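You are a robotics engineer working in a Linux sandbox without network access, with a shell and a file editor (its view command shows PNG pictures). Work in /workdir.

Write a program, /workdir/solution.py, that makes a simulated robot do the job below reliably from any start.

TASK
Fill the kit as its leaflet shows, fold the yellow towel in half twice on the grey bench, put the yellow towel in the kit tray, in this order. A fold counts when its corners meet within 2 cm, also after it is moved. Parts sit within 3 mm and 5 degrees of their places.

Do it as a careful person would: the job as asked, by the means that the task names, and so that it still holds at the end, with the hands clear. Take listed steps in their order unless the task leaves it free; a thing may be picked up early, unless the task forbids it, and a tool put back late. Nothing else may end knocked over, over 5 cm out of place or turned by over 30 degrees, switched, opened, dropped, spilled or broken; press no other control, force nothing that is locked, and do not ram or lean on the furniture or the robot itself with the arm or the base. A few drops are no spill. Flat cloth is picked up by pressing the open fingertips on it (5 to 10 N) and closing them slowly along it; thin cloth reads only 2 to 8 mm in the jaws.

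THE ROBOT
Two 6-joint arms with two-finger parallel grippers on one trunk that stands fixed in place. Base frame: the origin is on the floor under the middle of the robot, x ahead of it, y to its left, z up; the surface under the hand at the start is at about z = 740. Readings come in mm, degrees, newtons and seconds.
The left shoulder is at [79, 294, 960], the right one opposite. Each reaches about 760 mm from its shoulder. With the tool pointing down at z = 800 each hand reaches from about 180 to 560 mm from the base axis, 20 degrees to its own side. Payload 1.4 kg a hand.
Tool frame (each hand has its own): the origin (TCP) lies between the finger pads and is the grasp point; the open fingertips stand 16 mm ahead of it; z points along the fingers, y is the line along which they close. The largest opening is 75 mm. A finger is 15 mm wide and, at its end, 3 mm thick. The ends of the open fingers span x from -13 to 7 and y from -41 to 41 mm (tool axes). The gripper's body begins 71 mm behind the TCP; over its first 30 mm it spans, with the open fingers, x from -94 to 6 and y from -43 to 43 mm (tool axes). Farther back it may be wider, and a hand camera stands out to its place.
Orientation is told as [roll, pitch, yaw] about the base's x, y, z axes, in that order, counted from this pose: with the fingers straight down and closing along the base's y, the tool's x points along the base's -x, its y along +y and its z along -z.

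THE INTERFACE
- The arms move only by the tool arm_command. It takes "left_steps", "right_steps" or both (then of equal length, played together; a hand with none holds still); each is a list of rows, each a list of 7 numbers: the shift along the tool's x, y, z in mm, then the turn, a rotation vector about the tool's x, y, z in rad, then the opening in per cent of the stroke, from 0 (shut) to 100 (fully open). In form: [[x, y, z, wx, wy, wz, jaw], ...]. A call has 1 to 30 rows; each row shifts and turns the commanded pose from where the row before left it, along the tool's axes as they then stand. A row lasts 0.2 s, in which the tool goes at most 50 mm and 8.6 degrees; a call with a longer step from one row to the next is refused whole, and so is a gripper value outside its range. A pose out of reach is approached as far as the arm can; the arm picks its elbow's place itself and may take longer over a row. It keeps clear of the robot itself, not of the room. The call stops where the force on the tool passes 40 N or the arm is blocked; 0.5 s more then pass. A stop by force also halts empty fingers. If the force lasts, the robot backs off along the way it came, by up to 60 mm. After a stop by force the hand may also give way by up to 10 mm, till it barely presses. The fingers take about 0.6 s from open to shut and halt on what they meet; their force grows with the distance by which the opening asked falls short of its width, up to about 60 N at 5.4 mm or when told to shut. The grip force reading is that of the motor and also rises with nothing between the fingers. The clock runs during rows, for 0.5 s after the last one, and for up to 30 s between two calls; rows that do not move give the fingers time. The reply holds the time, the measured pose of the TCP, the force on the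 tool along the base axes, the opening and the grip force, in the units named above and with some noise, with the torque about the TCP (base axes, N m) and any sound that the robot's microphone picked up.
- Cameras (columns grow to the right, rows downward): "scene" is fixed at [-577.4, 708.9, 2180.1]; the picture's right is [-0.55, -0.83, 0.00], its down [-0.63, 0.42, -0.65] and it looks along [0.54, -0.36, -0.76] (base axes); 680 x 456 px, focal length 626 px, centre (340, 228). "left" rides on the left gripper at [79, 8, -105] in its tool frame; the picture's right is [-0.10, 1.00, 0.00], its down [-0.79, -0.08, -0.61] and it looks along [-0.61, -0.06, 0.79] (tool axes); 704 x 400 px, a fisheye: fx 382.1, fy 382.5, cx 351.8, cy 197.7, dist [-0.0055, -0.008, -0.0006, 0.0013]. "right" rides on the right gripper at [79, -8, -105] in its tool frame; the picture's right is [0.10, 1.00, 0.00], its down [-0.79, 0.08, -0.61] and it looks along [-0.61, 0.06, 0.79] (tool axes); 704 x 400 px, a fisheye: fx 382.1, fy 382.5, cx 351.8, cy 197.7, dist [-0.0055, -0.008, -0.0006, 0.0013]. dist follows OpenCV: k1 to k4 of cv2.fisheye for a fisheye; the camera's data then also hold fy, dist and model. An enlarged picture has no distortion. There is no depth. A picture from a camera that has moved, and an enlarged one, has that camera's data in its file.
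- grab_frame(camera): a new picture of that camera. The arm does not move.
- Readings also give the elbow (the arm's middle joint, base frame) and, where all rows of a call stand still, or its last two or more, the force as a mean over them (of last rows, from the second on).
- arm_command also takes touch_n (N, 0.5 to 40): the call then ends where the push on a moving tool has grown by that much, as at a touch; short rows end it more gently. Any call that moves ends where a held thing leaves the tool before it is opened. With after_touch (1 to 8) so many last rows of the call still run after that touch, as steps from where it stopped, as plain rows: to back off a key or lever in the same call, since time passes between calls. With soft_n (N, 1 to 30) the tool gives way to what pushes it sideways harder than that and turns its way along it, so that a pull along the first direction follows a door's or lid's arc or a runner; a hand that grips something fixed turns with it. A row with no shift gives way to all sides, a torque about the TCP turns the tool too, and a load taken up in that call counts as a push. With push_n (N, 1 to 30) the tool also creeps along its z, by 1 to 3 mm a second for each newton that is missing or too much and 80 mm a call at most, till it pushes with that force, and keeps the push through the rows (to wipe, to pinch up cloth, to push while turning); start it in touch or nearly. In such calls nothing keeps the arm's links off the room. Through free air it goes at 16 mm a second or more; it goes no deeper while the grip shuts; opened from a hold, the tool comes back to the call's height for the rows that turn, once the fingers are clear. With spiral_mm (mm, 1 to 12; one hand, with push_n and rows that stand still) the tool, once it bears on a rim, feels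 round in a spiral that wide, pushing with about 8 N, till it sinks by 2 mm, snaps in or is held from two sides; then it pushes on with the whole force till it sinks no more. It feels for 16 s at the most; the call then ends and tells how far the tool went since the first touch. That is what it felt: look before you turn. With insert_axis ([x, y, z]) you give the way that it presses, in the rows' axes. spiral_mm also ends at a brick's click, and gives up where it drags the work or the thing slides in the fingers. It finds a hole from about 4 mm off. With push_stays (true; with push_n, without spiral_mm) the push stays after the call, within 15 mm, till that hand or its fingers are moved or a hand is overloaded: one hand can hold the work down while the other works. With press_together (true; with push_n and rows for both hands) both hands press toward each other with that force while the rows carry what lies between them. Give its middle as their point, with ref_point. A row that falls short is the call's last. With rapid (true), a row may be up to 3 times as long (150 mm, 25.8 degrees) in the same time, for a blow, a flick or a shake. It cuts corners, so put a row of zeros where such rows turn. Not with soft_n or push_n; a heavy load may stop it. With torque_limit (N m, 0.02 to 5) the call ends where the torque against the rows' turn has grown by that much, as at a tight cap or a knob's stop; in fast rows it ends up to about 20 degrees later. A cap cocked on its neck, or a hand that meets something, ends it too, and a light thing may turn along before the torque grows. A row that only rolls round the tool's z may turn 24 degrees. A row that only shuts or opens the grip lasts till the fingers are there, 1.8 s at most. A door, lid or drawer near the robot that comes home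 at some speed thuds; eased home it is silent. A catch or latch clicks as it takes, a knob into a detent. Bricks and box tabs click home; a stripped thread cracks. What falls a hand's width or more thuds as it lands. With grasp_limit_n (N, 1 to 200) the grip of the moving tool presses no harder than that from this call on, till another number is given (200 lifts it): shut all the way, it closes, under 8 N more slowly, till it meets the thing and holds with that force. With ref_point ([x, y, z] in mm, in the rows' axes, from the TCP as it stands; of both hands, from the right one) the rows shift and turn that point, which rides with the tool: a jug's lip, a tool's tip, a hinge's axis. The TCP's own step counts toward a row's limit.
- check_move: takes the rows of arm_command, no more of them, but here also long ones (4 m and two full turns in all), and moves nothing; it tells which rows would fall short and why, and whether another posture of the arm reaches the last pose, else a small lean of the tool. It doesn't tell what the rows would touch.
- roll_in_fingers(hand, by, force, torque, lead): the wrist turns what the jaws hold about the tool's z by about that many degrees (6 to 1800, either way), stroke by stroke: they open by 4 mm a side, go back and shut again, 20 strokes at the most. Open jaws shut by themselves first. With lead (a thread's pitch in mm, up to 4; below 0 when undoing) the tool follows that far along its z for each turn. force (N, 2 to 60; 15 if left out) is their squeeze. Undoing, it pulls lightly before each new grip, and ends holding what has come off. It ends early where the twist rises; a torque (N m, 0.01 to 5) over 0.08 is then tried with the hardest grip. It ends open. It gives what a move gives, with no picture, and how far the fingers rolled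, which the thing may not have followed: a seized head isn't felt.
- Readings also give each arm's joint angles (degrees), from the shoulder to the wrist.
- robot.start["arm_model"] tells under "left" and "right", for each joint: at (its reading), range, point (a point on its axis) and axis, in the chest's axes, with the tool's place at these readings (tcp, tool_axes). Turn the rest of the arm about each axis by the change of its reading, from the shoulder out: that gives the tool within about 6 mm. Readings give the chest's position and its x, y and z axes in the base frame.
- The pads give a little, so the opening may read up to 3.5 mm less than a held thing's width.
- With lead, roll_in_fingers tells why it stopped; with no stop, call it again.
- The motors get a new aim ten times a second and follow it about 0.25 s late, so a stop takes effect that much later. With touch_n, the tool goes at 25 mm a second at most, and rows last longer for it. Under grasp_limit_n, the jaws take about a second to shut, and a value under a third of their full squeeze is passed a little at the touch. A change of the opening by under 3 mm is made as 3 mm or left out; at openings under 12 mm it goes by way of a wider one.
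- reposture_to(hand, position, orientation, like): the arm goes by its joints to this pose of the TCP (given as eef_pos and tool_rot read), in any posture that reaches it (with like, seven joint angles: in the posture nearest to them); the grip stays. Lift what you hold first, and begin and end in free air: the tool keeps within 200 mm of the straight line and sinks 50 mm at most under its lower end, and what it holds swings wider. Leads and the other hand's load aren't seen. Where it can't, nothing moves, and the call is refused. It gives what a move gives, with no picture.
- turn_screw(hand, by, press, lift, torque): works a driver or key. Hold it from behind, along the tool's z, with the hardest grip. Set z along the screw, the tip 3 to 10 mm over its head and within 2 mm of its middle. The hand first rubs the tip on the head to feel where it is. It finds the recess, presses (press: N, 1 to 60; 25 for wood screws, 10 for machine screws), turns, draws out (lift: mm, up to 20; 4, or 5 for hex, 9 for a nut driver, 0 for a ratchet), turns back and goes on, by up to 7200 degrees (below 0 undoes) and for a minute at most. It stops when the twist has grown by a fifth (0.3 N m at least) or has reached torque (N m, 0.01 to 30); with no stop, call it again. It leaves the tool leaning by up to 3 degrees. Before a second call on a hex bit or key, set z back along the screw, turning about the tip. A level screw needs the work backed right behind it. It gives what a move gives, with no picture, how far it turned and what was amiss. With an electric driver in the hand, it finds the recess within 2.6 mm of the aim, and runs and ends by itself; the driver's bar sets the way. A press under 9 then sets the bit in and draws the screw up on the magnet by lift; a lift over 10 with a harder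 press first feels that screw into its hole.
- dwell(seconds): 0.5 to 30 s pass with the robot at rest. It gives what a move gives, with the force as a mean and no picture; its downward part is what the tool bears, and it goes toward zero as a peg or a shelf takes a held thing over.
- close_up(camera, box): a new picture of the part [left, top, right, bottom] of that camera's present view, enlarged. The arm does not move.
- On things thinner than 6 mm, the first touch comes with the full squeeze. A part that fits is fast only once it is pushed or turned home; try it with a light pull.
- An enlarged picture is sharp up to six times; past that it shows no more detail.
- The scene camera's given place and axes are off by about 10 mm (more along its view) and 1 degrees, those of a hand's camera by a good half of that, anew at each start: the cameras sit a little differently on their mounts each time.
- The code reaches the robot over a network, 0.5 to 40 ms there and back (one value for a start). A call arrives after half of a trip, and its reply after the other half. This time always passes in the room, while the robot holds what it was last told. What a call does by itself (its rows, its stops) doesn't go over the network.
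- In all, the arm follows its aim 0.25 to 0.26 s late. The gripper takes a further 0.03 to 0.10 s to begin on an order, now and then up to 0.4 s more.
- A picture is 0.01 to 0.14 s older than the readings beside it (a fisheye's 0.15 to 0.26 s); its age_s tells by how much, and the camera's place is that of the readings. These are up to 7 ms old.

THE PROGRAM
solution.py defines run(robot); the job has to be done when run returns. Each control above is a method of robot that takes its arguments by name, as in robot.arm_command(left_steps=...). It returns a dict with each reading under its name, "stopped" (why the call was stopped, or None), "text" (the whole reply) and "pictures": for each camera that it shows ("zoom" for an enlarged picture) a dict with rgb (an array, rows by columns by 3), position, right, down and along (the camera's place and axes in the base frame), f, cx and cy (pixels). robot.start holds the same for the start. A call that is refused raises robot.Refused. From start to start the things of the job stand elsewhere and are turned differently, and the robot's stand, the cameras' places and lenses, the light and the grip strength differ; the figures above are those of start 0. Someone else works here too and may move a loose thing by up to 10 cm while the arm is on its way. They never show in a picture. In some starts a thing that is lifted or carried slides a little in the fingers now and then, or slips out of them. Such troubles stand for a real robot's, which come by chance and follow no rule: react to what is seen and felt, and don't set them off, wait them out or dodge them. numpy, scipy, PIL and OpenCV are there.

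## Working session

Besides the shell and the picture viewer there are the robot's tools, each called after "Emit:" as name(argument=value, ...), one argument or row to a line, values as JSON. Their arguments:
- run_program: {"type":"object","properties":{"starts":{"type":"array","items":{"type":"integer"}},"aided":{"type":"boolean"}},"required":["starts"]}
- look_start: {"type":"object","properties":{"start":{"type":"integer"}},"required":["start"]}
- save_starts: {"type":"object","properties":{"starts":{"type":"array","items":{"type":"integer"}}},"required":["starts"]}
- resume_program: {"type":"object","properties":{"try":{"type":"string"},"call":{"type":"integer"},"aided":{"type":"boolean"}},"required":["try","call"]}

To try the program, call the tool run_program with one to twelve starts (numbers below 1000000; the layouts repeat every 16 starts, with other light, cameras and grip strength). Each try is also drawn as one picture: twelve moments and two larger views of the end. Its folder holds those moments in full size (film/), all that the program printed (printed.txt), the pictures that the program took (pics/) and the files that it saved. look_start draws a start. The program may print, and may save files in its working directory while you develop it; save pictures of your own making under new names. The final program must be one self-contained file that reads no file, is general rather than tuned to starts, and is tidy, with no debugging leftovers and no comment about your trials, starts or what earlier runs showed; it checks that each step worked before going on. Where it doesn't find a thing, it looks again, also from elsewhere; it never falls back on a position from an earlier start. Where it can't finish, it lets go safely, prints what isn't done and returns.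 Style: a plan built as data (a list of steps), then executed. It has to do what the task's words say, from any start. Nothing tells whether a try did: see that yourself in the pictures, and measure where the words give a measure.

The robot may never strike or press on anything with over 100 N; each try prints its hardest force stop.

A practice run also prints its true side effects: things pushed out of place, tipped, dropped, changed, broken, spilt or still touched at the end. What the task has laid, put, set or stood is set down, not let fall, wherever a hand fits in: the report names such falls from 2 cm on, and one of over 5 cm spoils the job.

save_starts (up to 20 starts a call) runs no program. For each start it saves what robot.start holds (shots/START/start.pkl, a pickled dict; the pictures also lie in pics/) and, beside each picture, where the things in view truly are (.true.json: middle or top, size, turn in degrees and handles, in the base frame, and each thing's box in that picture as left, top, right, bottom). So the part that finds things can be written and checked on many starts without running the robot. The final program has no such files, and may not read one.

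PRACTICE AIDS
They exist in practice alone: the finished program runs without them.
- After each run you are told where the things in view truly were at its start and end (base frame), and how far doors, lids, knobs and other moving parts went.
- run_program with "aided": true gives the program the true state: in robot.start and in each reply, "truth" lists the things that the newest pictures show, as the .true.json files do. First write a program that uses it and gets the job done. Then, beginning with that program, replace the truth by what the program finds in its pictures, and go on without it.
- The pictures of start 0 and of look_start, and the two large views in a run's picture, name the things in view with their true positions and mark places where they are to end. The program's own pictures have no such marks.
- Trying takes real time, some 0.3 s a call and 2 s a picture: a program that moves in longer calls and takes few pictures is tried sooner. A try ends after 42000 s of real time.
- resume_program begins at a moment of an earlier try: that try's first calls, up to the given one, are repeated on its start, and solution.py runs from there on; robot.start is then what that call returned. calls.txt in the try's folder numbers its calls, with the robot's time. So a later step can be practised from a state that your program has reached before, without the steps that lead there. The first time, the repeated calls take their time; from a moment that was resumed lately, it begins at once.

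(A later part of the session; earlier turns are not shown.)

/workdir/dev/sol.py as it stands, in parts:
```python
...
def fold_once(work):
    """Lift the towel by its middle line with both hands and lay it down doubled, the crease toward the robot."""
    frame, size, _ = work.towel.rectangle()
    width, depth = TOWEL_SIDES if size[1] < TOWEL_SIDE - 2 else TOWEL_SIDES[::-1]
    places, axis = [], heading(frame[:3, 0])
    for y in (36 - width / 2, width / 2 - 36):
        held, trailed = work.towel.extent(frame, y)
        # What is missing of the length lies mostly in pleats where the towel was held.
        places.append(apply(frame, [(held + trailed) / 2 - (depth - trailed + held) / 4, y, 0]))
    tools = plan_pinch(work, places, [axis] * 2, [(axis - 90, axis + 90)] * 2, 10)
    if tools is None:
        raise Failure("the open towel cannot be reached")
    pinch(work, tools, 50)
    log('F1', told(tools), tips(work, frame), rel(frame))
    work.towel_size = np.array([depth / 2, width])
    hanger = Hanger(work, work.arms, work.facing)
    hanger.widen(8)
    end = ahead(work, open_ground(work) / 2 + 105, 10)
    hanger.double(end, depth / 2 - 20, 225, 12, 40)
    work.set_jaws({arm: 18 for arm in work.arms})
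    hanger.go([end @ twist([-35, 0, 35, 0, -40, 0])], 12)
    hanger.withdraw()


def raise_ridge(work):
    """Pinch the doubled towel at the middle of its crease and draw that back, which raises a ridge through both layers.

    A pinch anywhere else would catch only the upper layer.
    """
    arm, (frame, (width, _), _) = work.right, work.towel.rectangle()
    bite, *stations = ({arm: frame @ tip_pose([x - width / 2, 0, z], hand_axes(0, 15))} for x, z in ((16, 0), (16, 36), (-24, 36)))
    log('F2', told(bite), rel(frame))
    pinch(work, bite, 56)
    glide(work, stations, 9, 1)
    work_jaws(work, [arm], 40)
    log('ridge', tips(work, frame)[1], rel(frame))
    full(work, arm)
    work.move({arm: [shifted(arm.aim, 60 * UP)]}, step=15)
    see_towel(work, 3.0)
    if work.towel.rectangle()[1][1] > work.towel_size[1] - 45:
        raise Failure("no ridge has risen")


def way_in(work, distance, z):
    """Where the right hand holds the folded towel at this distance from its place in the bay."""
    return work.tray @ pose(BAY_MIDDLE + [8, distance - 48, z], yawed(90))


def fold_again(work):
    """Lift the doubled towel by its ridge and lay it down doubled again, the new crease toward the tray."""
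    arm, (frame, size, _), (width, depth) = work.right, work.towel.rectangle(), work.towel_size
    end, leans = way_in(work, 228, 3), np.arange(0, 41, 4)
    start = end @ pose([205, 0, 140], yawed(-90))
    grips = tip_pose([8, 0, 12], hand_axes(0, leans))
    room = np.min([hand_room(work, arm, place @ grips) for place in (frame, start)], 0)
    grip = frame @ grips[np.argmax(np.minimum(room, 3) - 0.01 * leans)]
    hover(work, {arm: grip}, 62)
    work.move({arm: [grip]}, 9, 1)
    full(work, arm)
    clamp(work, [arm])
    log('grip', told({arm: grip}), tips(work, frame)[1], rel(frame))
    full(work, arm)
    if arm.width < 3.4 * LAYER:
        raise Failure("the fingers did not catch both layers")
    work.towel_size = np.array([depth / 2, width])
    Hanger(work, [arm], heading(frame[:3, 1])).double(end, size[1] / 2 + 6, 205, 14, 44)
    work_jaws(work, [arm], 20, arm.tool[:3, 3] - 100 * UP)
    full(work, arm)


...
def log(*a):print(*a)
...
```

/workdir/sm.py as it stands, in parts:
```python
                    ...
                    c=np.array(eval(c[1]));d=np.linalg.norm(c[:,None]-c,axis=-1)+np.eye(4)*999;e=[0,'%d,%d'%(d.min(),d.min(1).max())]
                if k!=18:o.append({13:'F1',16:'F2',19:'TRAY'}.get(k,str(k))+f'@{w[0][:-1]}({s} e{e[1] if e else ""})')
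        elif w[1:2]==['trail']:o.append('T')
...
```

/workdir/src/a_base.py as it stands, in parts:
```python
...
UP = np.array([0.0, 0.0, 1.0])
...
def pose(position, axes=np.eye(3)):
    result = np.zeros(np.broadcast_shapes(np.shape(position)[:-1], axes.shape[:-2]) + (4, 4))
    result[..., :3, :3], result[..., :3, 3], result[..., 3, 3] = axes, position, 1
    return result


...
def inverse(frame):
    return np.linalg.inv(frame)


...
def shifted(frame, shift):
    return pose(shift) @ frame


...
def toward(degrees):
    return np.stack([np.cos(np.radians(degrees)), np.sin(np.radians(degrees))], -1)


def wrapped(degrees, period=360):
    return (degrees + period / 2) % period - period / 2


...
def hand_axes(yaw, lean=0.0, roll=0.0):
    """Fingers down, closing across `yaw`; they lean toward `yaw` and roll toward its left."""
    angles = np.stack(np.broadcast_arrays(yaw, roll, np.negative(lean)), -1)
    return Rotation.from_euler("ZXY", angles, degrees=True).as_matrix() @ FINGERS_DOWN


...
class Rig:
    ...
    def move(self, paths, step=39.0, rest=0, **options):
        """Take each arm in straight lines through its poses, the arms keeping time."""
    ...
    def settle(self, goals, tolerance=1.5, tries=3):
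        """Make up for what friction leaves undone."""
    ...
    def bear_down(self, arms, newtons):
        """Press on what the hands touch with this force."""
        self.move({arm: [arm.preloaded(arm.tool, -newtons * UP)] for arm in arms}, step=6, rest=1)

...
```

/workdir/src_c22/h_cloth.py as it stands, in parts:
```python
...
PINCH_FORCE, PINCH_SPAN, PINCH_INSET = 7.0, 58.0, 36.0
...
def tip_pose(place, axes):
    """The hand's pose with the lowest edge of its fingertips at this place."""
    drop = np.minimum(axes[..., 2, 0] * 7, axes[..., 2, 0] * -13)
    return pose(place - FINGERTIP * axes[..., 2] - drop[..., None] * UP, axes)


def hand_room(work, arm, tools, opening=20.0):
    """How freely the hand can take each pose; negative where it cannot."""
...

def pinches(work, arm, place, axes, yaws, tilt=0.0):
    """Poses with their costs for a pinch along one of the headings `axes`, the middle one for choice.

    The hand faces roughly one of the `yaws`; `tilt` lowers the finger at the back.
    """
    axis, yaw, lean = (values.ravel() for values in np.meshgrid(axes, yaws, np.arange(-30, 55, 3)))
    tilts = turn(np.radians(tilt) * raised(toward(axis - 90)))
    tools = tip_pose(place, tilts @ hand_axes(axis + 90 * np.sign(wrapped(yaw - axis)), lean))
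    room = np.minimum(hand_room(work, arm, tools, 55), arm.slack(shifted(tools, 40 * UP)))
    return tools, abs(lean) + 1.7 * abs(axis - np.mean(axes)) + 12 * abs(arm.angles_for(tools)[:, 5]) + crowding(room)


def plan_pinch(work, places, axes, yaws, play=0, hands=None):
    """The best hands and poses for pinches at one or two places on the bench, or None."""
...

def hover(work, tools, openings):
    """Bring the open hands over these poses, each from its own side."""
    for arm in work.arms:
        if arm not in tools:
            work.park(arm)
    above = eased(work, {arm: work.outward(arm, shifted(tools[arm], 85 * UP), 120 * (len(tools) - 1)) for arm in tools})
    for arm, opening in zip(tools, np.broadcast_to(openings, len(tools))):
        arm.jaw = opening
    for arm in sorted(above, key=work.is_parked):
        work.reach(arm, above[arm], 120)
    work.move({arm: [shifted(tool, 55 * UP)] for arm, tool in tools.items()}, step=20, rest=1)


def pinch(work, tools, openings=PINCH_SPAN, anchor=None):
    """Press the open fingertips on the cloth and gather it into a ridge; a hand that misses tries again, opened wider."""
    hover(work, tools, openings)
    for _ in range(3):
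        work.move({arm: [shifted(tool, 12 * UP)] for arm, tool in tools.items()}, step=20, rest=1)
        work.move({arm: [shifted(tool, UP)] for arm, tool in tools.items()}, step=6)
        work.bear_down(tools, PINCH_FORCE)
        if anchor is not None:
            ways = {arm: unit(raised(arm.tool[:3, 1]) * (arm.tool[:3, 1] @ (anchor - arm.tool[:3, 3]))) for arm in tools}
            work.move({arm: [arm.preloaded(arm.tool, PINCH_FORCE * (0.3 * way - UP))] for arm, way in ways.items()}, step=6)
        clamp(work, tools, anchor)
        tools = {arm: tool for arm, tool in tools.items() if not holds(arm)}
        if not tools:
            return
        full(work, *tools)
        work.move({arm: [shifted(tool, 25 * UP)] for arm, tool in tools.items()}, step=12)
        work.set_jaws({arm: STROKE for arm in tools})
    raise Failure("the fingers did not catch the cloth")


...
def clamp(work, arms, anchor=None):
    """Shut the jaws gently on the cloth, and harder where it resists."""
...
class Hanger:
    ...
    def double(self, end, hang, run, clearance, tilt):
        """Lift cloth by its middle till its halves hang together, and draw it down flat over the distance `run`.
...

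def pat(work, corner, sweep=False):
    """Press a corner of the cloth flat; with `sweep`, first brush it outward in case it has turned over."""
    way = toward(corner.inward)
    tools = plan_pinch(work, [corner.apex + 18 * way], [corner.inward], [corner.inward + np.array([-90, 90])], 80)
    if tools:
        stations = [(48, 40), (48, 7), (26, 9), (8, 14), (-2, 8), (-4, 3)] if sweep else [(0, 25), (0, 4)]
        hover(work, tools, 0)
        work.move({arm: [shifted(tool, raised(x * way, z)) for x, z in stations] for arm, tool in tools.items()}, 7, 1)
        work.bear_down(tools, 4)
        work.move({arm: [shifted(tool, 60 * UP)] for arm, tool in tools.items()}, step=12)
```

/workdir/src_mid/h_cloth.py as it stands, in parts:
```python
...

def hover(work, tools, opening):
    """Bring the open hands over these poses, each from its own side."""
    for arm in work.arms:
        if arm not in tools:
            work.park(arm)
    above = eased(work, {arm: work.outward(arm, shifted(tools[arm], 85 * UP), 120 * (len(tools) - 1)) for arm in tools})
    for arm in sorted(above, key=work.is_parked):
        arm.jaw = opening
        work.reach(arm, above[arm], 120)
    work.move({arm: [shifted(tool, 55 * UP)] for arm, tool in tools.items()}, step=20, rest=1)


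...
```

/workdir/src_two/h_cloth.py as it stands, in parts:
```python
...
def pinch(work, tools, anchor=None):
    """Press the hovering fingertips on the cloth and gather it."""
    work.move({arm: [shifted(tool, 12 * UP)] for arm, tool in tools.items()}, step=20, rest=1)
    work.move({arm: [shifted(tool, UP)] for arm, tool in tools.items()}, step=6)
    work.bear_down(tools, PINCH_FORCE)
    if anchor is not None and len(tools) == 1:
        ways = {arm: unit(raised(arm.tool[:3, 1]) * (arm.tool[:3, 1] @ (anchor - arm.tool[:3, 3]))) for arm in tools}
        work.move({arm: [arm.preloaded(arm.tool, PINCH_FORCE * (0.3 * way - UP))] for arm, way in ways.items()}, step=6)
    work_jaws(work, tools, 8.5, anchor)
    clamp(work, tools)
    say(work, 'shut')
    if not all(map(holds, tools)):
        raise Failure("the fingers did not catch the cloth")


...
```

View /workdir/dev/v.png

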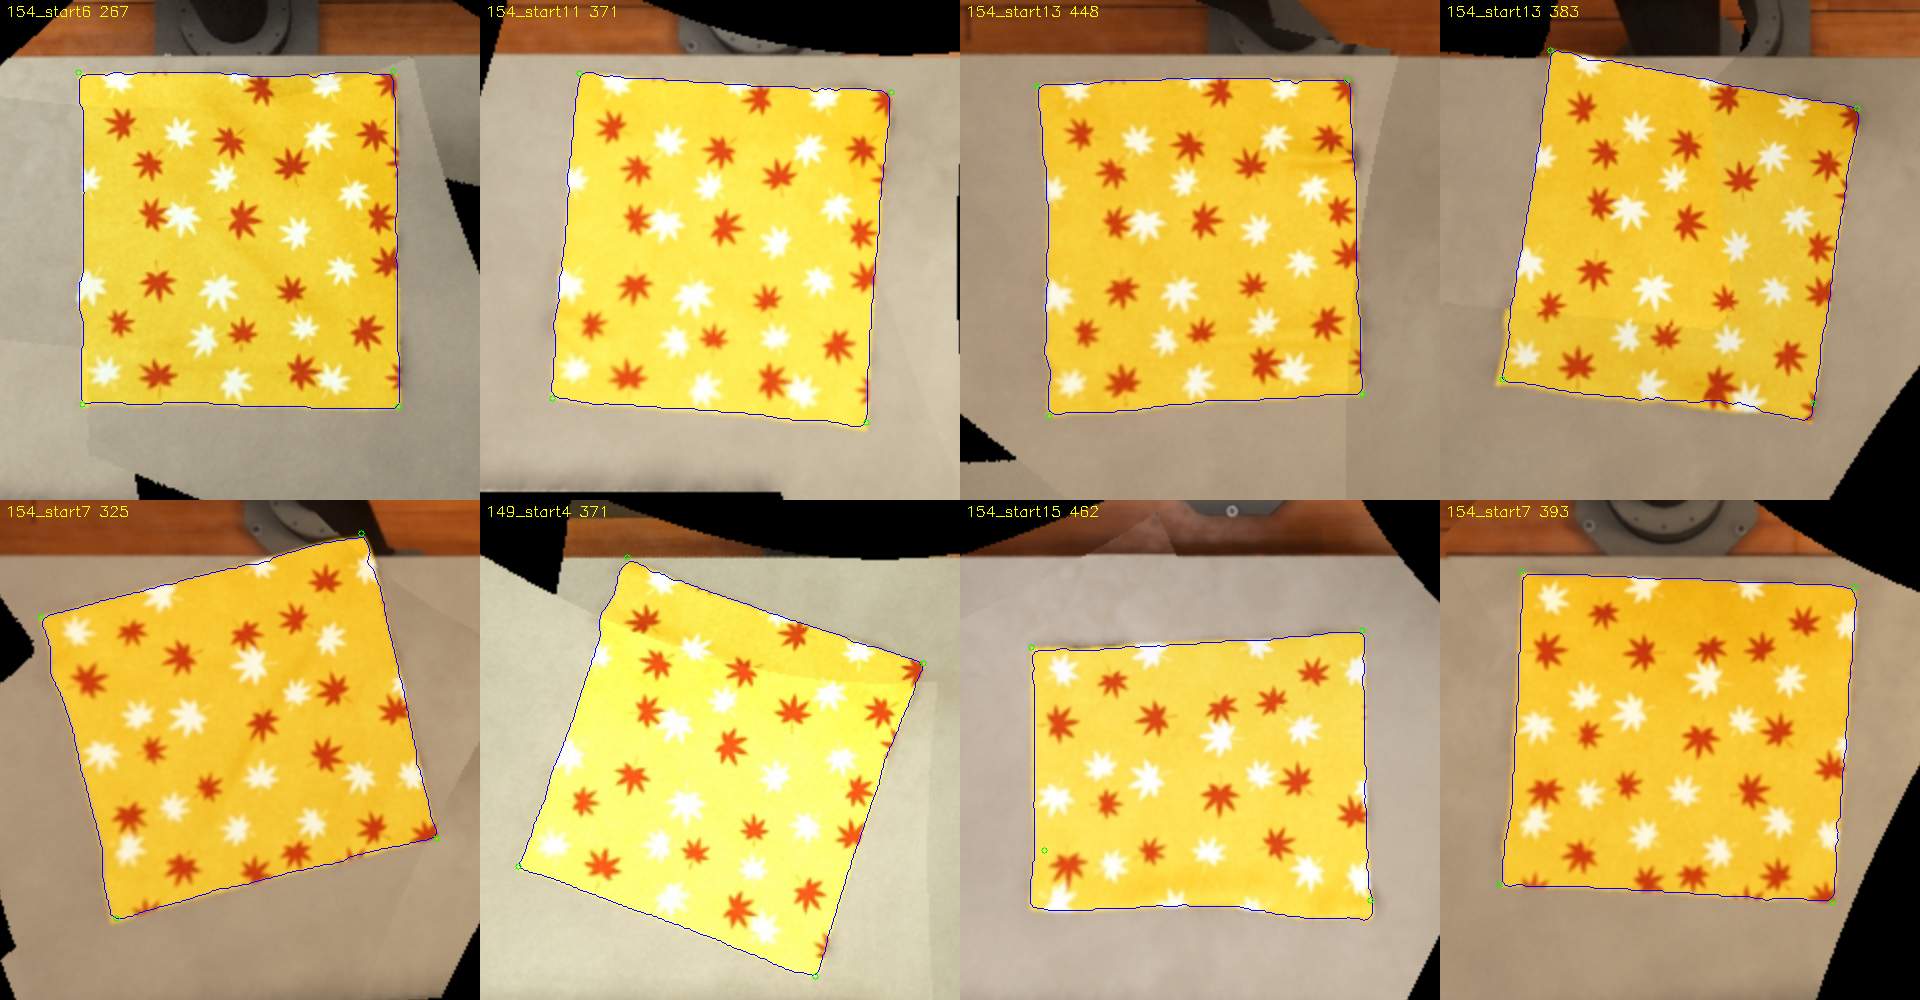

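```bash
cd /workdir && ./ed <<'EOF'
F('h').sub('def pinch(work, tools','        clamp(work, tools, anchor)','''def pinch(work, tools, opening=PINCH_SPAN, tolerance=20):
    """Press the open fingertips on the cloth and gather it into a ridge; a hand that misses tries again, opened wider."""
    hover(work, tools, opening)
    for _ in range(3):
        near = {arm: shifted(tool, 10 * UP) for arm, tool in tools.items()}
        work.move({arm: [tool] for arm, tool in near.items()}, step=20, rest=1)
        work.settle(near, tolerance)
        work.move({arm: [shifted(arm.aim, -9 * UP)] for arm in tools}, step=6)
        log('touch', *[(inverse(t) @ a.tool @ pose(16 * UP))[:3, 3] - 16 * UP for a, t in tools.items()], SETTLE[-3:])
        work.bear_down(tools, PINCH_FORCE)
        log('press', *[(inverse(t) @ a.tool @ pose(16 * UP))[:3, 3] - 16 * UP for a, t in tools.items()])
''').rep('clamp(work, tools, anchor)','clamp(work, tools)').rep('def hover(work, tools, openings):','def hover(work, tools, opening):').rep('''    for arm, opening in zip(tools, np.broadcast_to(openings, len(tools))):
        arm.jaw = opening
    for arm in sorted(above, key=work.is_parked):
''','''    for arm in sorted(above, key=work.is_parked):
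        arm.jaw = opening
''').sub('def pinches(','    room = np.minimum(hand_room(work, arm, tools, 55)','''def pinches(work, arm, place, axes, yaws):
    """Poses with their costs for a pinch along one of the headings `axes`, the middle one for choice.

    The hand faces roughly one of the `yaws`.
    """
    axis, yaw, lean = (values.ravel() for values in np.meshgrid(axes, yaws, np.arange(-30, 55, 3)))
    tools = tip_pose(place, hand_axes(axis + 90 * np.sign(wrapped(yaw - axis)), lean))
''')
s=open('src/h_cloth.py').read();s=s[:s.index('def pat(')]+'''def pat(work, corner):
    """Press a corner of the cloth flat."""
    place = corner.apex + 18 * toward(corner.inward)
    tools = plan_pinch(work, [place], [corner.inward], [corner.inward + np.array([-90, 90])], 80)
    if tools:
        hover(work, tools, 0)
        work.move({arm: [shifted(tool, 4 * UP)] for arm, tool in tools.items()}, 7, 1)
        work.bear_down(tools, 4)
        work.move({arm: [shifted(tool, 60 * UP)] for arm, tool in tools.items()}, step=12)
''';open('src/h_cloth.py','w').write(s)
F('i').rep('pinch(work, tools, 50)','pinch(work, tools, 50, 2)').rep('pinch(work, bite, 56)','pinch(work, bite, 56, 2)').rep('''    work.move({arm: [grip]}, 9, 1)
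''','''    work.move({arm: [grip]}, 9, 1)
    work.settle({arm: grip})
''').rep('tip_pose([8, 0, 12], hand_axes(0, leans))','tip_pose([16, 2, 13], hand_axes(0, leans))').rep('BAY_MIDDLE + [8, distance - 48, z]','BAY_MIDDLE + [12, distance - 50, z]').rep('.double(end, size[1] / 2 + 6, 205, 14, 44)','.double(end, size[1] / 2, 205, 10, 44)')
EOF
sed -i 's/{13:.F1.,16:.F2.,19:.TRAY.}/{13:"F1",14:"R",16:"F2",19:"TRAY"}/; s/if k!=18:/if k not in(14,18):/' sm.py; ./go.sh 'fails=2,cap=1700'
```

```text
Traceback (most recent call last):
  File "<stdin>", line 26, in <module>
FileNotFoundError: [Errno 2] No such file or directory: 'src/h_cloth.py'
```

Emit:
run_program(
  starts=[0,1,3,4,6,7,10,11,12,13,14,15],
  aided=true,
)

```text
start 0: the program ran to its end; ended at 785 s after 345 calls; force stops 0; side effects: none; picture: runs/158_start0/film.png
truly, at the start (base frame, mm): red plum stamp middle [372.0, -189.0, 760.0], turned 6.0 degrees; blue wave stamp middle [398.0, -303.0, 760.0], turned 167.0 degrees; green pine stamp middle [606.0, -168.0, 760.0], turned 37.0 degrees; purple iris stamp middle [316.0, -292.0, 760.0], turned 147.0 degrees; red ink jar middle [464.0, -340.0, 760.0], turned 137.0 degrees; blue ink jar middle [444.0, -231.0, 760.0], turned 59.0 degrees; green ink jar middle [509.0, -223.0, 760.0], turned 87.0 degrees; yellow towel middle [476.0, 320.0, 761.0], its own corners [[503.0, 335.0, 741.0], [512.0, 238.0, 748.0], [498.0, 262.0, 789.0], [377.0, 364.0, 741.0]], 28% lying open; grey bench top [585.0, 180.0, 740.0], turned 90.0 degrees; kit tray top [499.0, -5.0, 745.0], turned 90.0 degrees; kit tray middle [445.0, -5.0, 753.0], turned -90.0 degrees
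truly, at the end (base frame, mm): red plum stamp middle [317.0, -278.0, 765.0], turned -91.0 degrees; blue wave stamp middle [317.0, -330.0, 765.0], turned -91.0 degrees; green pine stamp middle [316.0, -382.0, 765.0], turned -91.0 degrees; purple iris stamp middle [313.0, -434.0, 765.0], turned -91.0 degrees; red ink jar middle [368.0, -292.0, 765.0], turned 119.0 degrees; blue ink jar middle [367.0, -356.0, 765.0], turned 41.0 degrees; green ink jar middle [365.0, -420.0, 765.0], turned -21.0 degrees; yellow towel middle [470.0, 35.0, 748.0], its own corners [[385.0, -14.0, 741.0], [546.0, -140.0, 760.0], [307.0, 71.0, 741.0], [520.0, 239.0, 752.0]], 51% lying open; grey bench top [585.0, 180.0, 740.0], turned 90.0 degrees; kit tray top [505.0, -359.0, 745.0], turned 89.0 degrees; kit tray middle [451.0, -358.0, 753.0], turned -91.0 degrees

start 1: the program ran to its end; ended at 1011 s after 425 calls; force stops 0; side effects: none; picture: runs/158_start1/film.png
truly, at the start (base frame, mm): red plum stamp middle [551.0, -199.0, 760.0], turned -67.0 degrees; blue wave stamp middle [334.0, -167.0, 760.0], turned 156.0 degrees; green pine stamp middle [480.0, -362.0, 760.0], turned -59.0 degrees; purple iris stamp middle [310.0, -283.0, 760.0], turned 82.0 degrees; red ink jar middle [302.0, -226.0, 760.0], turned -63.0 degrees; blue ink jar middle [540.0, -277.0, 760.0], turned -150.0 degrees; green ink jar middle [447.0, -282.0, 760.0], turned 86.0 degrees; yellow towel middle [399.0, 375.0, 759.0], its own corners [[425.0, 394.0, 741.0], [435.0, 286.0, 743.0], [425.0, 311.0, 793.0], [273.0, 464.0, 741.0]], 28% lying open; grey bench top [535.0, 180.0, 740.0], turned 90.0 degrees; kit tray top [449.0, -5.0, 745.0], turned 90.0 degrees; kit tray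 middle [395.0, -5.0, 753.0], turned -90.0 degrees
truly, at the end (base frame, mm): red plum stamp middle [261.0, 70.0, 765.0], turned -89.0 degrees; blue wave stamp middle [262.0, 17.0, 765.0], turned -90.0 degrees; green pine stamp middle [262.0, -34.0, 765.0], turned -89.0 degrees; purple iris stamp middle [261.0, -86.0, 765.0], turned -90.0 degrees; red ink jar middle [312.0, 56.0, 765.0], turned -139.0 degrees; blue ink jar middle [313.0, -8.0, 765.0], turned -91.0 degrees; green ink jar middle [312.0, -72.0, 765.0], turned 40.0 degrees; yellow towel middle [454.0, 4.0, 749.0], its own corners [[534.0, 78.0, 746.0], [526.0, 88.0, 747.0], [523.0, 85.0, 749.0], [521.0, 82.0, 755.0]], 27% lying open; grey bench top [535.0, 180.0, 740.0], turned 90.0 degrees; kit tray top [451.0, -8.0, 745.0], turned 90.0 degrees

start 3: the program ran to its end; ended at 1081 s after 483 calls; force stops 0; side effects: none; picture: runs/158_start3/film.png
truly, at the start (base frame, mm): red plum stamp middle [469.0, -462.0, 760.0], turned 153.0 degrees; blue wave stamp middle [343.0, -427.0, 760.0], turned -110.0 degrees; green pine stamp middle [434.0, -355.0, 760.0], turned -116.0 degrees; purple iris stamp middle [275.0, -371.0, 760.0], turned -157.0 degrees; red ink jar middle [602.0, -404.0, 760.0], turned 125.0 degrees; blue ink jar middle [350.0, -339.0, 760.0], turned 105.0 degrees; green ink jar middle [608.0, -285.0, 760.0], turned 156.0 degrees; yellow towel middle [365.0, 190.0, 760.0], its own corners [[384.0, 218.0, 741.0], [400.0, 116.0, 745.0], [392.0, 127.0, 783.0], [249.0, 248.0, 741.0]], 27% lying open; grey bench top [535.0, 30.0, 740.0], turned 90.0 degrees; kit tray top [449.0, -155.0, 745.0], turned 90.0 degrees; kit tray middle [395.0, -155.0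, 753.0], turned -90.0 degrees
truly, at the end (base frame, mm): red plum stamp middle [266.0, -316.0, 765.0], turned -91.0 degrees; blue wave stamp middle [265.0, -368.0, 765.0], turned -91.0 degrees; green pine stamp middle [264.0, -420.0, 765.0], turned -91.0 degrees; purple iris stamp middle [262.0, -472.0, 765.0], turned -91.0 degrees; red ink jar middle [316.0, -331.0, 765.0], turned -61.0 degrees; blue ink jar middle [316.0, -395.0, 765.0], turned 27.0 degrees; green ink jar middle [313.0, -459.0, 765.0], turned -112.0 degrees; yellow towel middle [386.0, 6.0, 747.0], its own corners [[456.0, -123.0, 753.0], [456.0, -140.0, 741.0], [469.0, 138.0, 741.0], [436.0, 69.0, 751.0]], 42% lying open; grey bench top [535.0, 30.0, 740.0], turned 90.0 degrees; kit tray top [454.0, -397.0, 745.0], turned 89.0 degrees; kit leaflet middle [741.0, -22.0, 873.0], turned -97.0 degrees; kit tray middle [400.0, -397.0, 753.0], turned -91.0 degrees

start 4: the program ran to its end; ended at 889 s after 383 calls; force stops 0; side effects: none; picture: runs/158_start4/film.png
truly, at the start (base frame, mm): red plum stamp middle [222.0, -255.0, 760.0], turned -29.0 degrees; blue wave stamp middle [512.0, -288.0, 760.0], turned -136.0 degrees; green pine stamp middle [409.0, -389.0, 760.0], turned -167.0 degrees; purple iris stamp middle [223.0, -311.0, 760.0], turned 173.0 degrees; red ink jar middle [353.0, -318.0, 760.0], turned -147.0 degrees; blue ink jar middle [319.0, -389.0, 760.0], turned -154.0 degrees; green ink jar middle [565.0, -317.0, 760.0], turned -4.0 degrees; yellow towel middle [437.0, 305.0, 761.0], its own corners [[471.0, 307.0, 741.0], [433.0, 221.0, 749.0], [431.0, 230.0, 781.0], [374.0, 445.0, 741.0]], 29% lying open; grey bench top [535.0, 80.0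, 740.0], turned 90.0 degrees; kit tray top [449.0, -105.0, 745.0], turned 90.0 degrees; kit tray middle [395.0, -105.0, 753.0], turned -90.0 degrees
truly, at the end (base frame, mm): red plum stamp middle [264.0, -312.0, 765.0], turned -90.0 degrees; blue wave stamp middle [263.0, -364.0, 765.0], turned -91.0 degrees; green pine stamp middle [263.0, -416.0, 765.0], turned -90.0 degrees; purple iris stamp middle [263.0, -468.0, 765.0], turned -90.0 degrees; red ink jar middle [315.0, -326.0, 765.0], turned -87.0 degrees; blue ink jar middle [314.0, -390.0, 765.0], turned -80.0 degrees; green ink jar middle [314.0, -454.0, 765.0], turned 85.0 degrees; yellow towel middle [411.0, 67.0, 744.0], its own corners [[526.0, -92.0, 741.0], [264.0, -98.0, 741.0], [274.0, 232.0, 741.0], [536.0, 210.0, 741.0]], 84% lying open; grey bench top [535.0, 80.0, 740.0], turned 90.0 degrees; kit tray top [454.0, -391.0, 745.0], turned 90.0 degrees; kit tray middle [400.0, -391.0, 753.0], turned -90.0 degrees

start 6: the program ran to its end; ended at 849 s after 373 calls; force stops 0; side effects: none; picture: runs/158_start6/film.png
truly, at the start (base frame, mm): red plum stamp middle [323.0, -384.0, 760.0], turned 69.0 degrees; blue wave stamp middle [600.0, -374.0, 760.0], turned -72.0 degrees; green pine stamp middle [373.0, -404.0, 760.0], turned 176.0 degrees; purple iris stamp middle [329.0, -480.0, 760.0], turned 167.0 degrees; red ink jar middle [482.0, -445.0, 760.0], turned 16.0 degrees; blue ink jar middle [387.0, -516.0, 760.0], turned 17.0 degrees; green ink jar middle [554.0, -443.0, 760.0], turned 67.0 degrees; yellow towel middle [415.0, 136.0, 760.0], its own corners [[443.0, 154.0, 741.0], [408.0, 50.0, 752.0], [431.0, 61.0, 792.0], [341.0, 261.0, 741.0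]], 26% lying open; grey bench top [585.0, -20.0, 740.0], turned 90.0 degrees; kit tray top [499.0, -205.0, 745.0], turned 90.0 degrees; kit tray middle [445.0, -205.0, 753.0], turned -90.0 degrees
truly, at the end (base frame, mm): red plum stamp middle [302.0, -134.0, 765.0], turned -89.0 degrees; blue wave stamp middle [304.0, -185.0, 765.0], turned -89.0 degrees; green pine stamp middle [305.0, -237.0, 765.0], turned -89.0 degrees; purple iris stamp middle [306.0, -289.0, 765.0], turned -89.0 degrees; red ink jar middle [354.0, -146.0, 765.0], turned -50.0 degrees; blue ink jar middle [356.0, -210.0, 765.0], turned 38.0 degrees; green ink jar middle [357.0, -274.0, 765.0], turned -160.0 degrees; yellow towel middle [501.0, -190.0, 749.0], its own corners [[576.0, -118.0, 746.0], [572.0, -105.0, 746.0], [572.0, -108.0, 748.0], [571.0, -108.0, 750.0]], 27% lying open; grey bench top [585.0, -20.0, 740.0], turned 90.0 degrees; kit tray top [495.0, -206.0, 745.0], turned 91.0 degrees

start 7: the program ran to its end; ended at 888 s after 386 calls; force stops 0; side effects: none; picture: runs/158_start7/film.png
truly, at the start (base frame, mm): red plum stamp middle [451.0, -370.0, 760.0], turned 154.0 degrees; blue wave stamp middle [568.0, -199.0, 760.0], turned -55.0 degrees; green pine stamp middle [654.0, -255.0, 760.0], turned 27.0 degrees; purple iris stamp middle [410.0, -156.0, 760.0], turned -72.0 degrees; red ink jar middle [733.0, -232.0, 760.0], turned -146.0 degrees; blue ink jar middle [547.0, -281.0, 760.0], turned 126.0 degrees; green ink jar middle [435.0, -262.0, 760.0], turned 105.0 degrees; yellow towel middle [435.0, 380.0, 759.0], its own corners [[459.0, 392.0, 741.0], [424.0, 289.0, 741.0], [448.0, 324.0, 782.0], [360.0, 477.0, 741.0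]], 24% lying open; grey bench top [635.0, 180.0, 740.0], turned 90.0 degrees; kit tray top [549.0, -5.0, 745.0], turned 90.0 degrees; kit tray middle [495.0, -5.0, 753.0], turned -90.0 degrees
truly, at the end (base frame, mm): red plum stamp middle [356.0, 66.0, 765.0], turned -88.0 degrees; blue wave stamp middle [357.0, 14.0, 765.0], turned -88.0 degrees; green pine stamp middle [359.0, -38.0, 765.0], turned -88.0 degrees; purple iris stamp middle [360.0, -90.0, 765.0], turned -88.0 degrees; red ink jar middle [407.0, 53.0, 765.0], turned -134.0 degrees; blue ink jar middle [409.0, -11.0, 765.0], turned -126.0 degrees; green ink jar middle [411.0, -75.0, 765.0], turned 45.0 degrees; yellow towel middle [549.0, 2.0, 749.0], its own corners [[621.0, 76.0, 746.0], [614.0, 91.0, 748.0], [616.0, 92.0, 749.0], [615.0, 86.0, 751.0]], 27% lying open; grey bench top [635.0, 180.0, 740.0], turned 90.0 degrees; kit tray top [549.0, -6.0, 745.0], turned 92.0 degrees

start 10: the program ran to its end; ended at 1121 s after 462 calls; force stops 0; side effects: none; picture: runs/158_start10/film.png
truly, at the start (base frame, mm): red plum stamp middle [310.0, -403.0, 760.0], turned -28.0 degrees; blue wave stamp middle [598.0, -376.0, 760.0], turned -109.0 degrees; green pine stamp middle [544.0, -471.0, 760.0], turned -115.0 degrees; purple iris stamp middle [427.0, -497.0, 760.0], turned 57.0 degrees; red ink jar middle [487.0, -341.0, 760.0], turned 179.0 degrees; blue ink jar middle [467.0, -406.0, 760.0], turned -47.0 degrees; green ink jar middle [683.0, -385.0, 760.0], turned 134.0 degrees; yellow towel middle [446.0, 258.0, 761.0], its own corners [[474.0, 273.0, 741.0], [459.0, 171.0, 755.0], [434.0, 174.0, 765.0], [379.0, 389.0, 741.0]], 27% lying open; grey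 bench top [585.0, 30.0, 740.0], turned 90.0 degrees; kit tray top [499.0, -155.0, 745.0], turned 90.0 degrees; kit tray middle [445.0, -155.0, 753.0], turned -90.0 degrees
truly, at the end (base frame, mm): red plum stamp middle [312.0, -82.0, 765.0], turned -89.0 degrees; blue wave stamp middle [313.0, -135.0, 765.0], turned -88.0 degrees; green pine stamp middle [313.0, -188.0, 765.0], turned -89.0 degrees; purple iris stamp middle [314.0, -240.0, 765.0], turned -89.0 degrees; red ink jar middle [363.0, -97.0, 765.0], turned -74.0 degrees; blue ink jar middle [364.0, -160.0, 765.0], turned -136.0 degrees; green ink jar middle [365.0, -225.0, 765.0], turned 135.0 degrees; yellow towel middle [501.0, -142.0, 749.0], its own corners [[576.0, -68.0, 746.0], [571.0, -61.0, 746.0], [580.0, -64.0, 753.0], [578.0, -69.0, 754.0]], 26% lying open; grey bench top [585.0, 30.0, 740.0], turned 90.0 degrees; kit tray top [503.0, -158.0, 745.0], turned 91.0 degrees

start 11: the program ran to its end; ended at 873 s after 385 calls; force stops 0; side effects: none; picture: runs/158_start11/film.png
truly, at the start (base frame, mm): red plum stamp middle [572.0, -308.0, 760.0], turned -174.0 degrees; blue wave stamp middle [640.0, -223.0, 760.0], turned 39.0 degrees; green pine stamp middle [423.0, -368.0, 760.0], turned 5.0 degrees; purple iris stamp middle [440.0, -276.0, 760.0], turned 77.0 degrees; red ink jar middle [359.0, -236.0, 760.0], turned 89.0 degrees; blue ink jar middle [669.0, -369.0, 760.0], turned 170.0 degrees; green ink jar middle [510.0, -262.0, 760.0], turned -135.0 degrees; yellow towel middle [484.0, 264.0, 761.0], its own corners [[507.0, 295.0, 741.0], [512.0, 177.0, 745.0], [497.0, 196.0, 800.0], [373.0, 349.0, 741.0]], 26% lying open; grey bench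 top [635.0, 130.0, 740.0], turned 90.0 degrees; kit tray top [549.0, -55.0, 745.0], turned 90.0 degrees; kit tray middle [495.0, -55.0, 753.0], turned -90.0 degrees
truly, at the end (base frame, mm): red plum stamp middle [361.0, 19.0, 765.0], turned -90.0 degrees; blue wave stamp middle [362.0, -32.0, 765.0], turned -90.0 degrees; green pine stamp middle [361.0, -84.0, 765.0], turned -90.0 degrees; purple iris stamp middle [361.0, -136.0, 765.0], turned -91.0 degrees; red ink jar middle [412.0, 5.0, 765.0], turned 120.0 degrees; blue ink jar middle [412.0, -59.0, 765.0], turned 170.0 degrees; green ink jar middle [412.0, -123.0, 765.0], turned -30.0 degrees; yellow towel middle [554.0, -54.0, 749.0], its own corners [[631.0, 20.0, 758.0], [634.0, 16.0, 746.0], [635.0, 23.0, 748.0], [631.0, 21.0, 749.0]], 28% lying open; grey bench top [635.0, 130.0, 740.0], turned 90.0 degrees; kit tray top [552.0, -59.0, 745.0], turned 90.0 degrees

start 12: the program ran to its end; ended at 1159 s after 475 calls; force stops 0; side effects: none; picture: runs/158_start12/film.png
truly, at the start (base frame, mm): red plum stamp middle [544.0, -384.0, 760.0], turned -145.0 degrees; blue wave stamp middle [236.0, -366.0, 760.0], turned -152.0 degrees; green pine stamp middle [437.0, -390.0, 760.0], turned 10.0 degrees; purple iris stamp middle [486.0, -334.0, 760.0], turned -20.0 degrees; red ink jar middle [313.0, -261.0, 760.0], turned 162.0 degrees; blue ink jar middle [334.0, -370.0, 760.0], turned -70.0 degrees; green ink jar middle [480.0, -277.0, 760.0], turned 2.0 degrees; yellow towel middle [368.0, 324.0, 759.0], its own corners [[394.0, 341.0, 741.0], [380.0, 239.0, 746.0], [397.0, 271.0, 793.0], [275.0, 432.0, 741.0]], 26% lying open; grey bench top [535.0, 80.0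, 740.0], turned 90.0 degrees; kit tray top [449.0, -105.0, 745.0], turned 90.0 degrees; kit tray middle [395.0, -105.0, 753.0], turned -90.0 degrees
truly, at the end (base frame, mm): red plum stamp middle [261.0, -30.0, 765.0], turned -89.0 degrees; blue wave stamp middle [261.0, -82.0, 765.0], turned -90.0 degrees; green pine stamp middle [262.0, -133.0, 765.0], turned -90.0 degrees; purple iris stamp middle [262.0, -186.0, 765.0], turned -90.0 degrees; red ink jar middle [313.0, -44.0, 765.0], turned -168.0 degrees; blue ink jar middle [312.0, -107.0, 765.0], turned -55.0 degrees; green ink jar middle [313.0, -171.0, 765.0], turned 71.0 degrees; yellow towel middle [451.0, -94.0, 749.0], its own corners [[533.0, -24.0, 746.0], [527.0, -13.0, 752.0], [527.0, -16.0, 753.0], [511.0, -13.0, 755.0]], 27% lying open; grey bench top [535.0, 80.0, 740.0], turned 90.0 degrees; kit tray top [452.0, -106.0, 745.0], turned 90.0 degrees

start 13: the program ran to its end; ended at 657 s after 319 calls; force stops 0; side effects: none; picture: runs/158_start13/film.png
truly, at the start (base frame, mm): red plum stamp middle [718.0, -157.0, 760.0], turned -113.0 degrees; blue wave stamp middle [350.0, -208.0, 760.0], turned 11.0 degrees; green pine stamp middle [687.0, -241.0, 760.0], turned -31.0 degrees; purple iris stamp middle [463.0, -267.0, 760.0], turned -54.0 degrees; red ink jar middle [565.0, -260.0, 760.0], turned 40.0 degrees; blue ink jar middle [496.0, -368.0, 760.0], turned 31.0 degrees; green ink jar middle [362.0, -284.0, 760.0], turned -12.0 degrees; yellow towel middle [428.0, 282.0, 761.0], its own corners [[457.0, 287.0, 741.0], [433.0, 188.0, 755.0], [425.0, 210.0, 794.0], [332.0, 401.0, 741.0]], 28% lying open; grey bench top [585.0, 130.0, 740.0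], turned 90.0 degrees; kit tray top [499.0, -55.0, 745.0], turned 90.0 degrees; kit tray middle [445.0, -55.0, 753.0], turned -90.0 degrees
truly, at the end (base frame, mm): red plum stamp middle [718.0, -157.0, 760.0], turned -113.0 degrees; blue wave stamp middle [308.0, -29.0, 765.0], turned 89.0 degrees; green pine stamp middle [411.0, -444.0, 760.0], turned -30.0 degrees; purple iris stamp middle [308.0, -132.0, 765.0], turned 90.0 degrees; red ink jar middle [359.0, 9.0, 765.0], turned 146.0 degrees; blue ink jar middle [360.0, -56.0, 765.0], turned 91.0 degrees; green ink jar middle [359.0, -118.0, 765.0], turned 97.0 degrees; yellow towel middle [428.0, 282.0, 761.0], its own corners [[457.0, 287.0, 741.0], [433.0, 188.0, 755.0], [425.0, 210.0, 794.0], [332.0, 401.0, 741.0]], 28% lying open; grey bench top [585.0, 130.0, 740.0], turned 90.0 degrees; kit tray top [499.0, -55.0, 745.0], turned 90.0 degrees; kit tray middle [445.0, -55.0, 753.0], turned -90.0 degrees

start 14: the program ran to its end; ended at 1036 s after 432 calls; force stops 0; side effects: none; picture: runs/158_start14/film.png
truly, at the start (base frame, mm): red plum stamp middle [508.0, -364.0, 760.0], turned 20.0 degrees; blue wave stamp middle [716.0, -202.0, 760.0], turned -113.0 degrees; green pine stamp middle [366.0, -326.0, 760.0], turned -123.0 degrees; purple iris stamp middle [332.0, -246.0, 760.0], turned 19.0 degrees; red ink jar middle [454.0, -298.0, 760.0], turned 61.0 degrees; blue ink jar middle [425.0, -220.0, 760.0], turned 34.0 degrees; green ink jar middle [284.0, -323.0, 760.0], turned 16.0 degrees; yellow towel middle [472.0, 237.0, 761.0], its own corners [[501.0, 253.0, 742.0], [480.0, 156.0, 746.0], [487.0, 171.0, 790.0], [400.0, 325.0, 741.0]], 25% lying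 open; grey bench top [585.0, 130.0, 740.0], turned 90.0 degrees; kit tray top [499.0, -55.0, 745.0], turned 90.0 degrees; kit tray middle [445.0, -55.0, 753.0], turned -90.0 degrees
truly, at the end (base frame, mm): red plum stamp middle [312.0, -313.0, 765.0], turned -91.0 degrees; blue wave stamp middle [311.0, -366.0, 765.0], turned -91.0 degrees; green pine stamp middle [310.0, -418.0, 765.0], turned -92.0 degrees; purple iris stamp middle [308.0, -470.0, 765.0], turned -91.0 degrees; red ink jar middle [362.0, -329.0, 765.0], turned 135.0 degrees; blue ink jar middle [361.0, -393.0, 765.0], turned -72.0 degrees; green ink jar middle [359.0, -457.0, 765.0], turned 29.0 degrees; yellow towel middle [461.0, 84.0, 744.0], its own corners [[575.0, -74.0, 741.0], [328.0, -82.0, 745.0], [355.0, 233.0, 741.0], [518.0, 216.0, 741.0]], 74% lying open; grey bench top [585.0, 130.0, 740.0], turned 90.0 degrees; kit tray top [500.0, -395.0, 745.0], turned 89.0 degrees; kit tray middle [446.0, -394.0, 753.0], turned -91.0 degrees

start 15: the program ran to its end; ended at 886 s after 395 calls; force stops 0; side effects: none; picture: runs/158_start15/film.png
truly, at the start (base frame, mm): red plum stamp middle [614.0, -334.0, 760.0], turned -79.0 degrees; blue wave stamp middle [350.0, -277.0, 760.0], turned 97.0 degrees; green pine stamp middle [711.0, -236.0, 760.0], turned -129.0 degrees; purple iris stamp middle [368.0, -354.0, 760.0], turned -96.0 degrees; red ink jar middle [537.0, -265.0, 760.0], turned 67.0 degrees; blue ink jar middle [427.0, -309.0, 760.0], turned 27.0 degrees; green ink jar middle [475.0, -469.0, 760.0], turned 50.0 degrees; yellow towel middle [439.0, 262.0, 761.0], its own corners [[463.0, 266.0, 741.0], [458.0, 172.0, 743.0], [462.0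, 208.0, 787.0], [337.0, 334.0, 741.0]], 27% lying open; grey bench top [635.0, 80.0, 740.0], turned 90.0 degrees; kit tray top [549.0, -105.0, 745.0], turned 90.0 degrees; kit tray middle [495.0, -105.0, 753.0], turned -90.0 degrees
truly, at the end (base frame, mm): red plum stamp middle [367.0, -318.0, 765.0], turned -90.0 degrees; blue wave stamp middle [366.0, -370.0, 765.0], turned -90.0 degrees; green pine stamp middle [366.0, -422.0, 765.0], turned -90.0 degrees; purple iris stamp middle [365.0, -475.0, 765.0], turned -90.0 degrees; red ink jar middle [418.0, -332.0, 765.0], turned -7.0 degrees; blue ink jar middle [417.0, -397.0, 765.0], turned 103.0 degrees; green ink jar middle [417.0, -461.0, 765.0], turned 174.0 degrees; yellow towel middle [476.0, 29.0, 744.0], its own corners [[595.0, -115.0, 743.0], [361.0, -146.0, 743.0], [308.0, 173.0, 741.0], [567.0, 132.0, 790.0]], 76% lying open; grey bench top [635.0, 80.0, 740.0], turned 90.0 degrees; kit tray top [556.0, -398.0, 745.0], turned 90.0 degrees; kit tray middle [502.0, -397.0, 753.0], turned -90.0 degrees; kit leaflet middle [852.0, 1.0, 873.0], turned -92.0 degrees
```

```bash
cd /workdir; python3 sm.py ^158; cd dev; python3 w1.py ^158
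```

```text
158_start0 .25 T .44 H226 .6 H303 .5 H221 .56 H300 .53 H215 .41 H270 .51 <<344:towel does not lie open yet>> t1815
158_start1 .28 T .57 H223 .68 x H199 .76 H240 .76 H229 .82 S305x318/14 S310x333/8 F1@344(157x336/5 e5,5) F2@381(88x162/7 e18) TRAY@402(170x160/6 e16) t2015
158_start10 .29 T .65 H212 .82 S273x319/26 S312x332/23 S299x331/37 S296x323/24 <<306:the towel does not lie flat>> .9 H255 .82 S289x325/18 S313x332/8 F1@385(157x338/5 e3,5) F2@421(98x156/5 e17) TRAY@442(170x158/7 e13) t1697
158_start11 .28 T .53 H292 .69 H227 .83 S327x312/18 S334x315/6 F1@308(169x315/3 e4,14) F2@343(125x168/3 e36) TRAY@364(158x167/6 e13) t1430
158_start12 .26 T .47 H309 .66 x H256 .77 S278x322/33 S296x330/39 S291x321/34 S298x329/30 <<303:the towel does not lie flat>> .91 x H258 .77 S255x322/50 S295x333/29 S303x332/13 F1@399(156x332/12 e4,15) F2@434(87x160/5 e32) TRAY@455(169x159/4 e26) t1943
158_start13 <<174:every stamp went into its pocket>> <<252:every stamp went into its pocket>> <<317:every stamp went into its pocket>> t594
158_start14 .24 T .46 H185 .8 H241 .9 H249 .86 S316x337/6 F1@318(158x336/5 e4,13) <<342:fingers did not catch both layers>> .4 H256 .84 x H247 .72 H216 .73 t1993
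158_start15 .25 T .5 H171 .65 H209 .62 H207 .66 H134 R .57 H199 .63 H248 .75 <<394:towel does not lie open yet>> t1743
158_start3 <<113:that is left can be reached>> .27 T .35 H288 .4 H236 .77 H259 .82 H248 .75 S263x318/24 S289x327/12 S304x332/12 F1@455(153x329/8 e16,75) <<479:fingers did not catch both layers>> t1707
158_start4 .28 T .48 H228 .73 x H250 .82 S302x327/11 <<265:the towel does not lie flat>> .94 H244 .9 H263 .82 S309x333/8 <<331:the towel does not lie flat>> .97 H249 .91 H267 .83 t1751
158_start6 .25 T .43 H276 .42 H212 .81 S293x331/31 S307x333/5 F1@297(156x336/3 e5,6) F2@333(99x156/5 e46) TRAY@354(171x157/5 e14) t1486
158_start7 .24 T .45 H325 .53 H215 .75 S299x327/15 S309x331/6 F1@308(157x334/3 e2,5) F2@343(78x158/3 e26) TRAY@365(168x159/5 e17) t1571
158  1 -1 L311 z 4, 6 pos   7 pin   6 hang   5 end   2 | sh   2   1   2 || L308 z 5, 1 pos   0 pin   1 hang   0 end   1 | sh   0  -3   1
158 10 -1 L303 z 3, 1 pos -17 pin   0 hang  -5 end   1 | sh  -2 -16  -5 || L315 z 1, 1 pos   1 pin   3 hang   0 end   1 | sh   3  -3  -3
158 11 -1 L334 z 3, 1 pos   1 pin  -3 hang  -3 end   1 | sh  -3   3   1 || L333 z 8, 1 pos  -8 pin   2 hang  -2 end   0 | sh   2   5   3
158 12 +1 L307 z 8, 7 pos   3 pin  -1 hang  -5 end   0 | sh  -1  -2   1 || L278 z 4, 1 pos  12 pin -17 hang   4 end -13 | sh  -1 -25  -5
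158 14 +1 L311 z 1, 6 pos   5 pin   4 hang   1 end   3 | sh  -1   0   3 || L305 z10, 1 pos -10 pin  -6 hang  -3 end   0 | sh  -5  -9  -9
158  3 -1 L308 z10, 2 pos  -5 pin  -2 hang   1 end   0 | sh   3   8  10 || L312 z 1, 1 pos  -6 pin  -5 hang -25 end -30 | sh  -4 -62 -68
158  6 -1 L312 z 5, 1 pos   6 pin   1 hang  -1 end   1 | sh   0   3   2 || L309 z 1, 1 pos  -6 pin   0 hang   0 end   2 | sh   1   6   5
158  7 -1 L313 z 2, 8 pos   0 pin   2 hang  -1 end   1 | sh   6   0   5 || L315 z 1, 1 pos   6 pin  -4 hang  -4 end   0 | sh   3  -1   0
```

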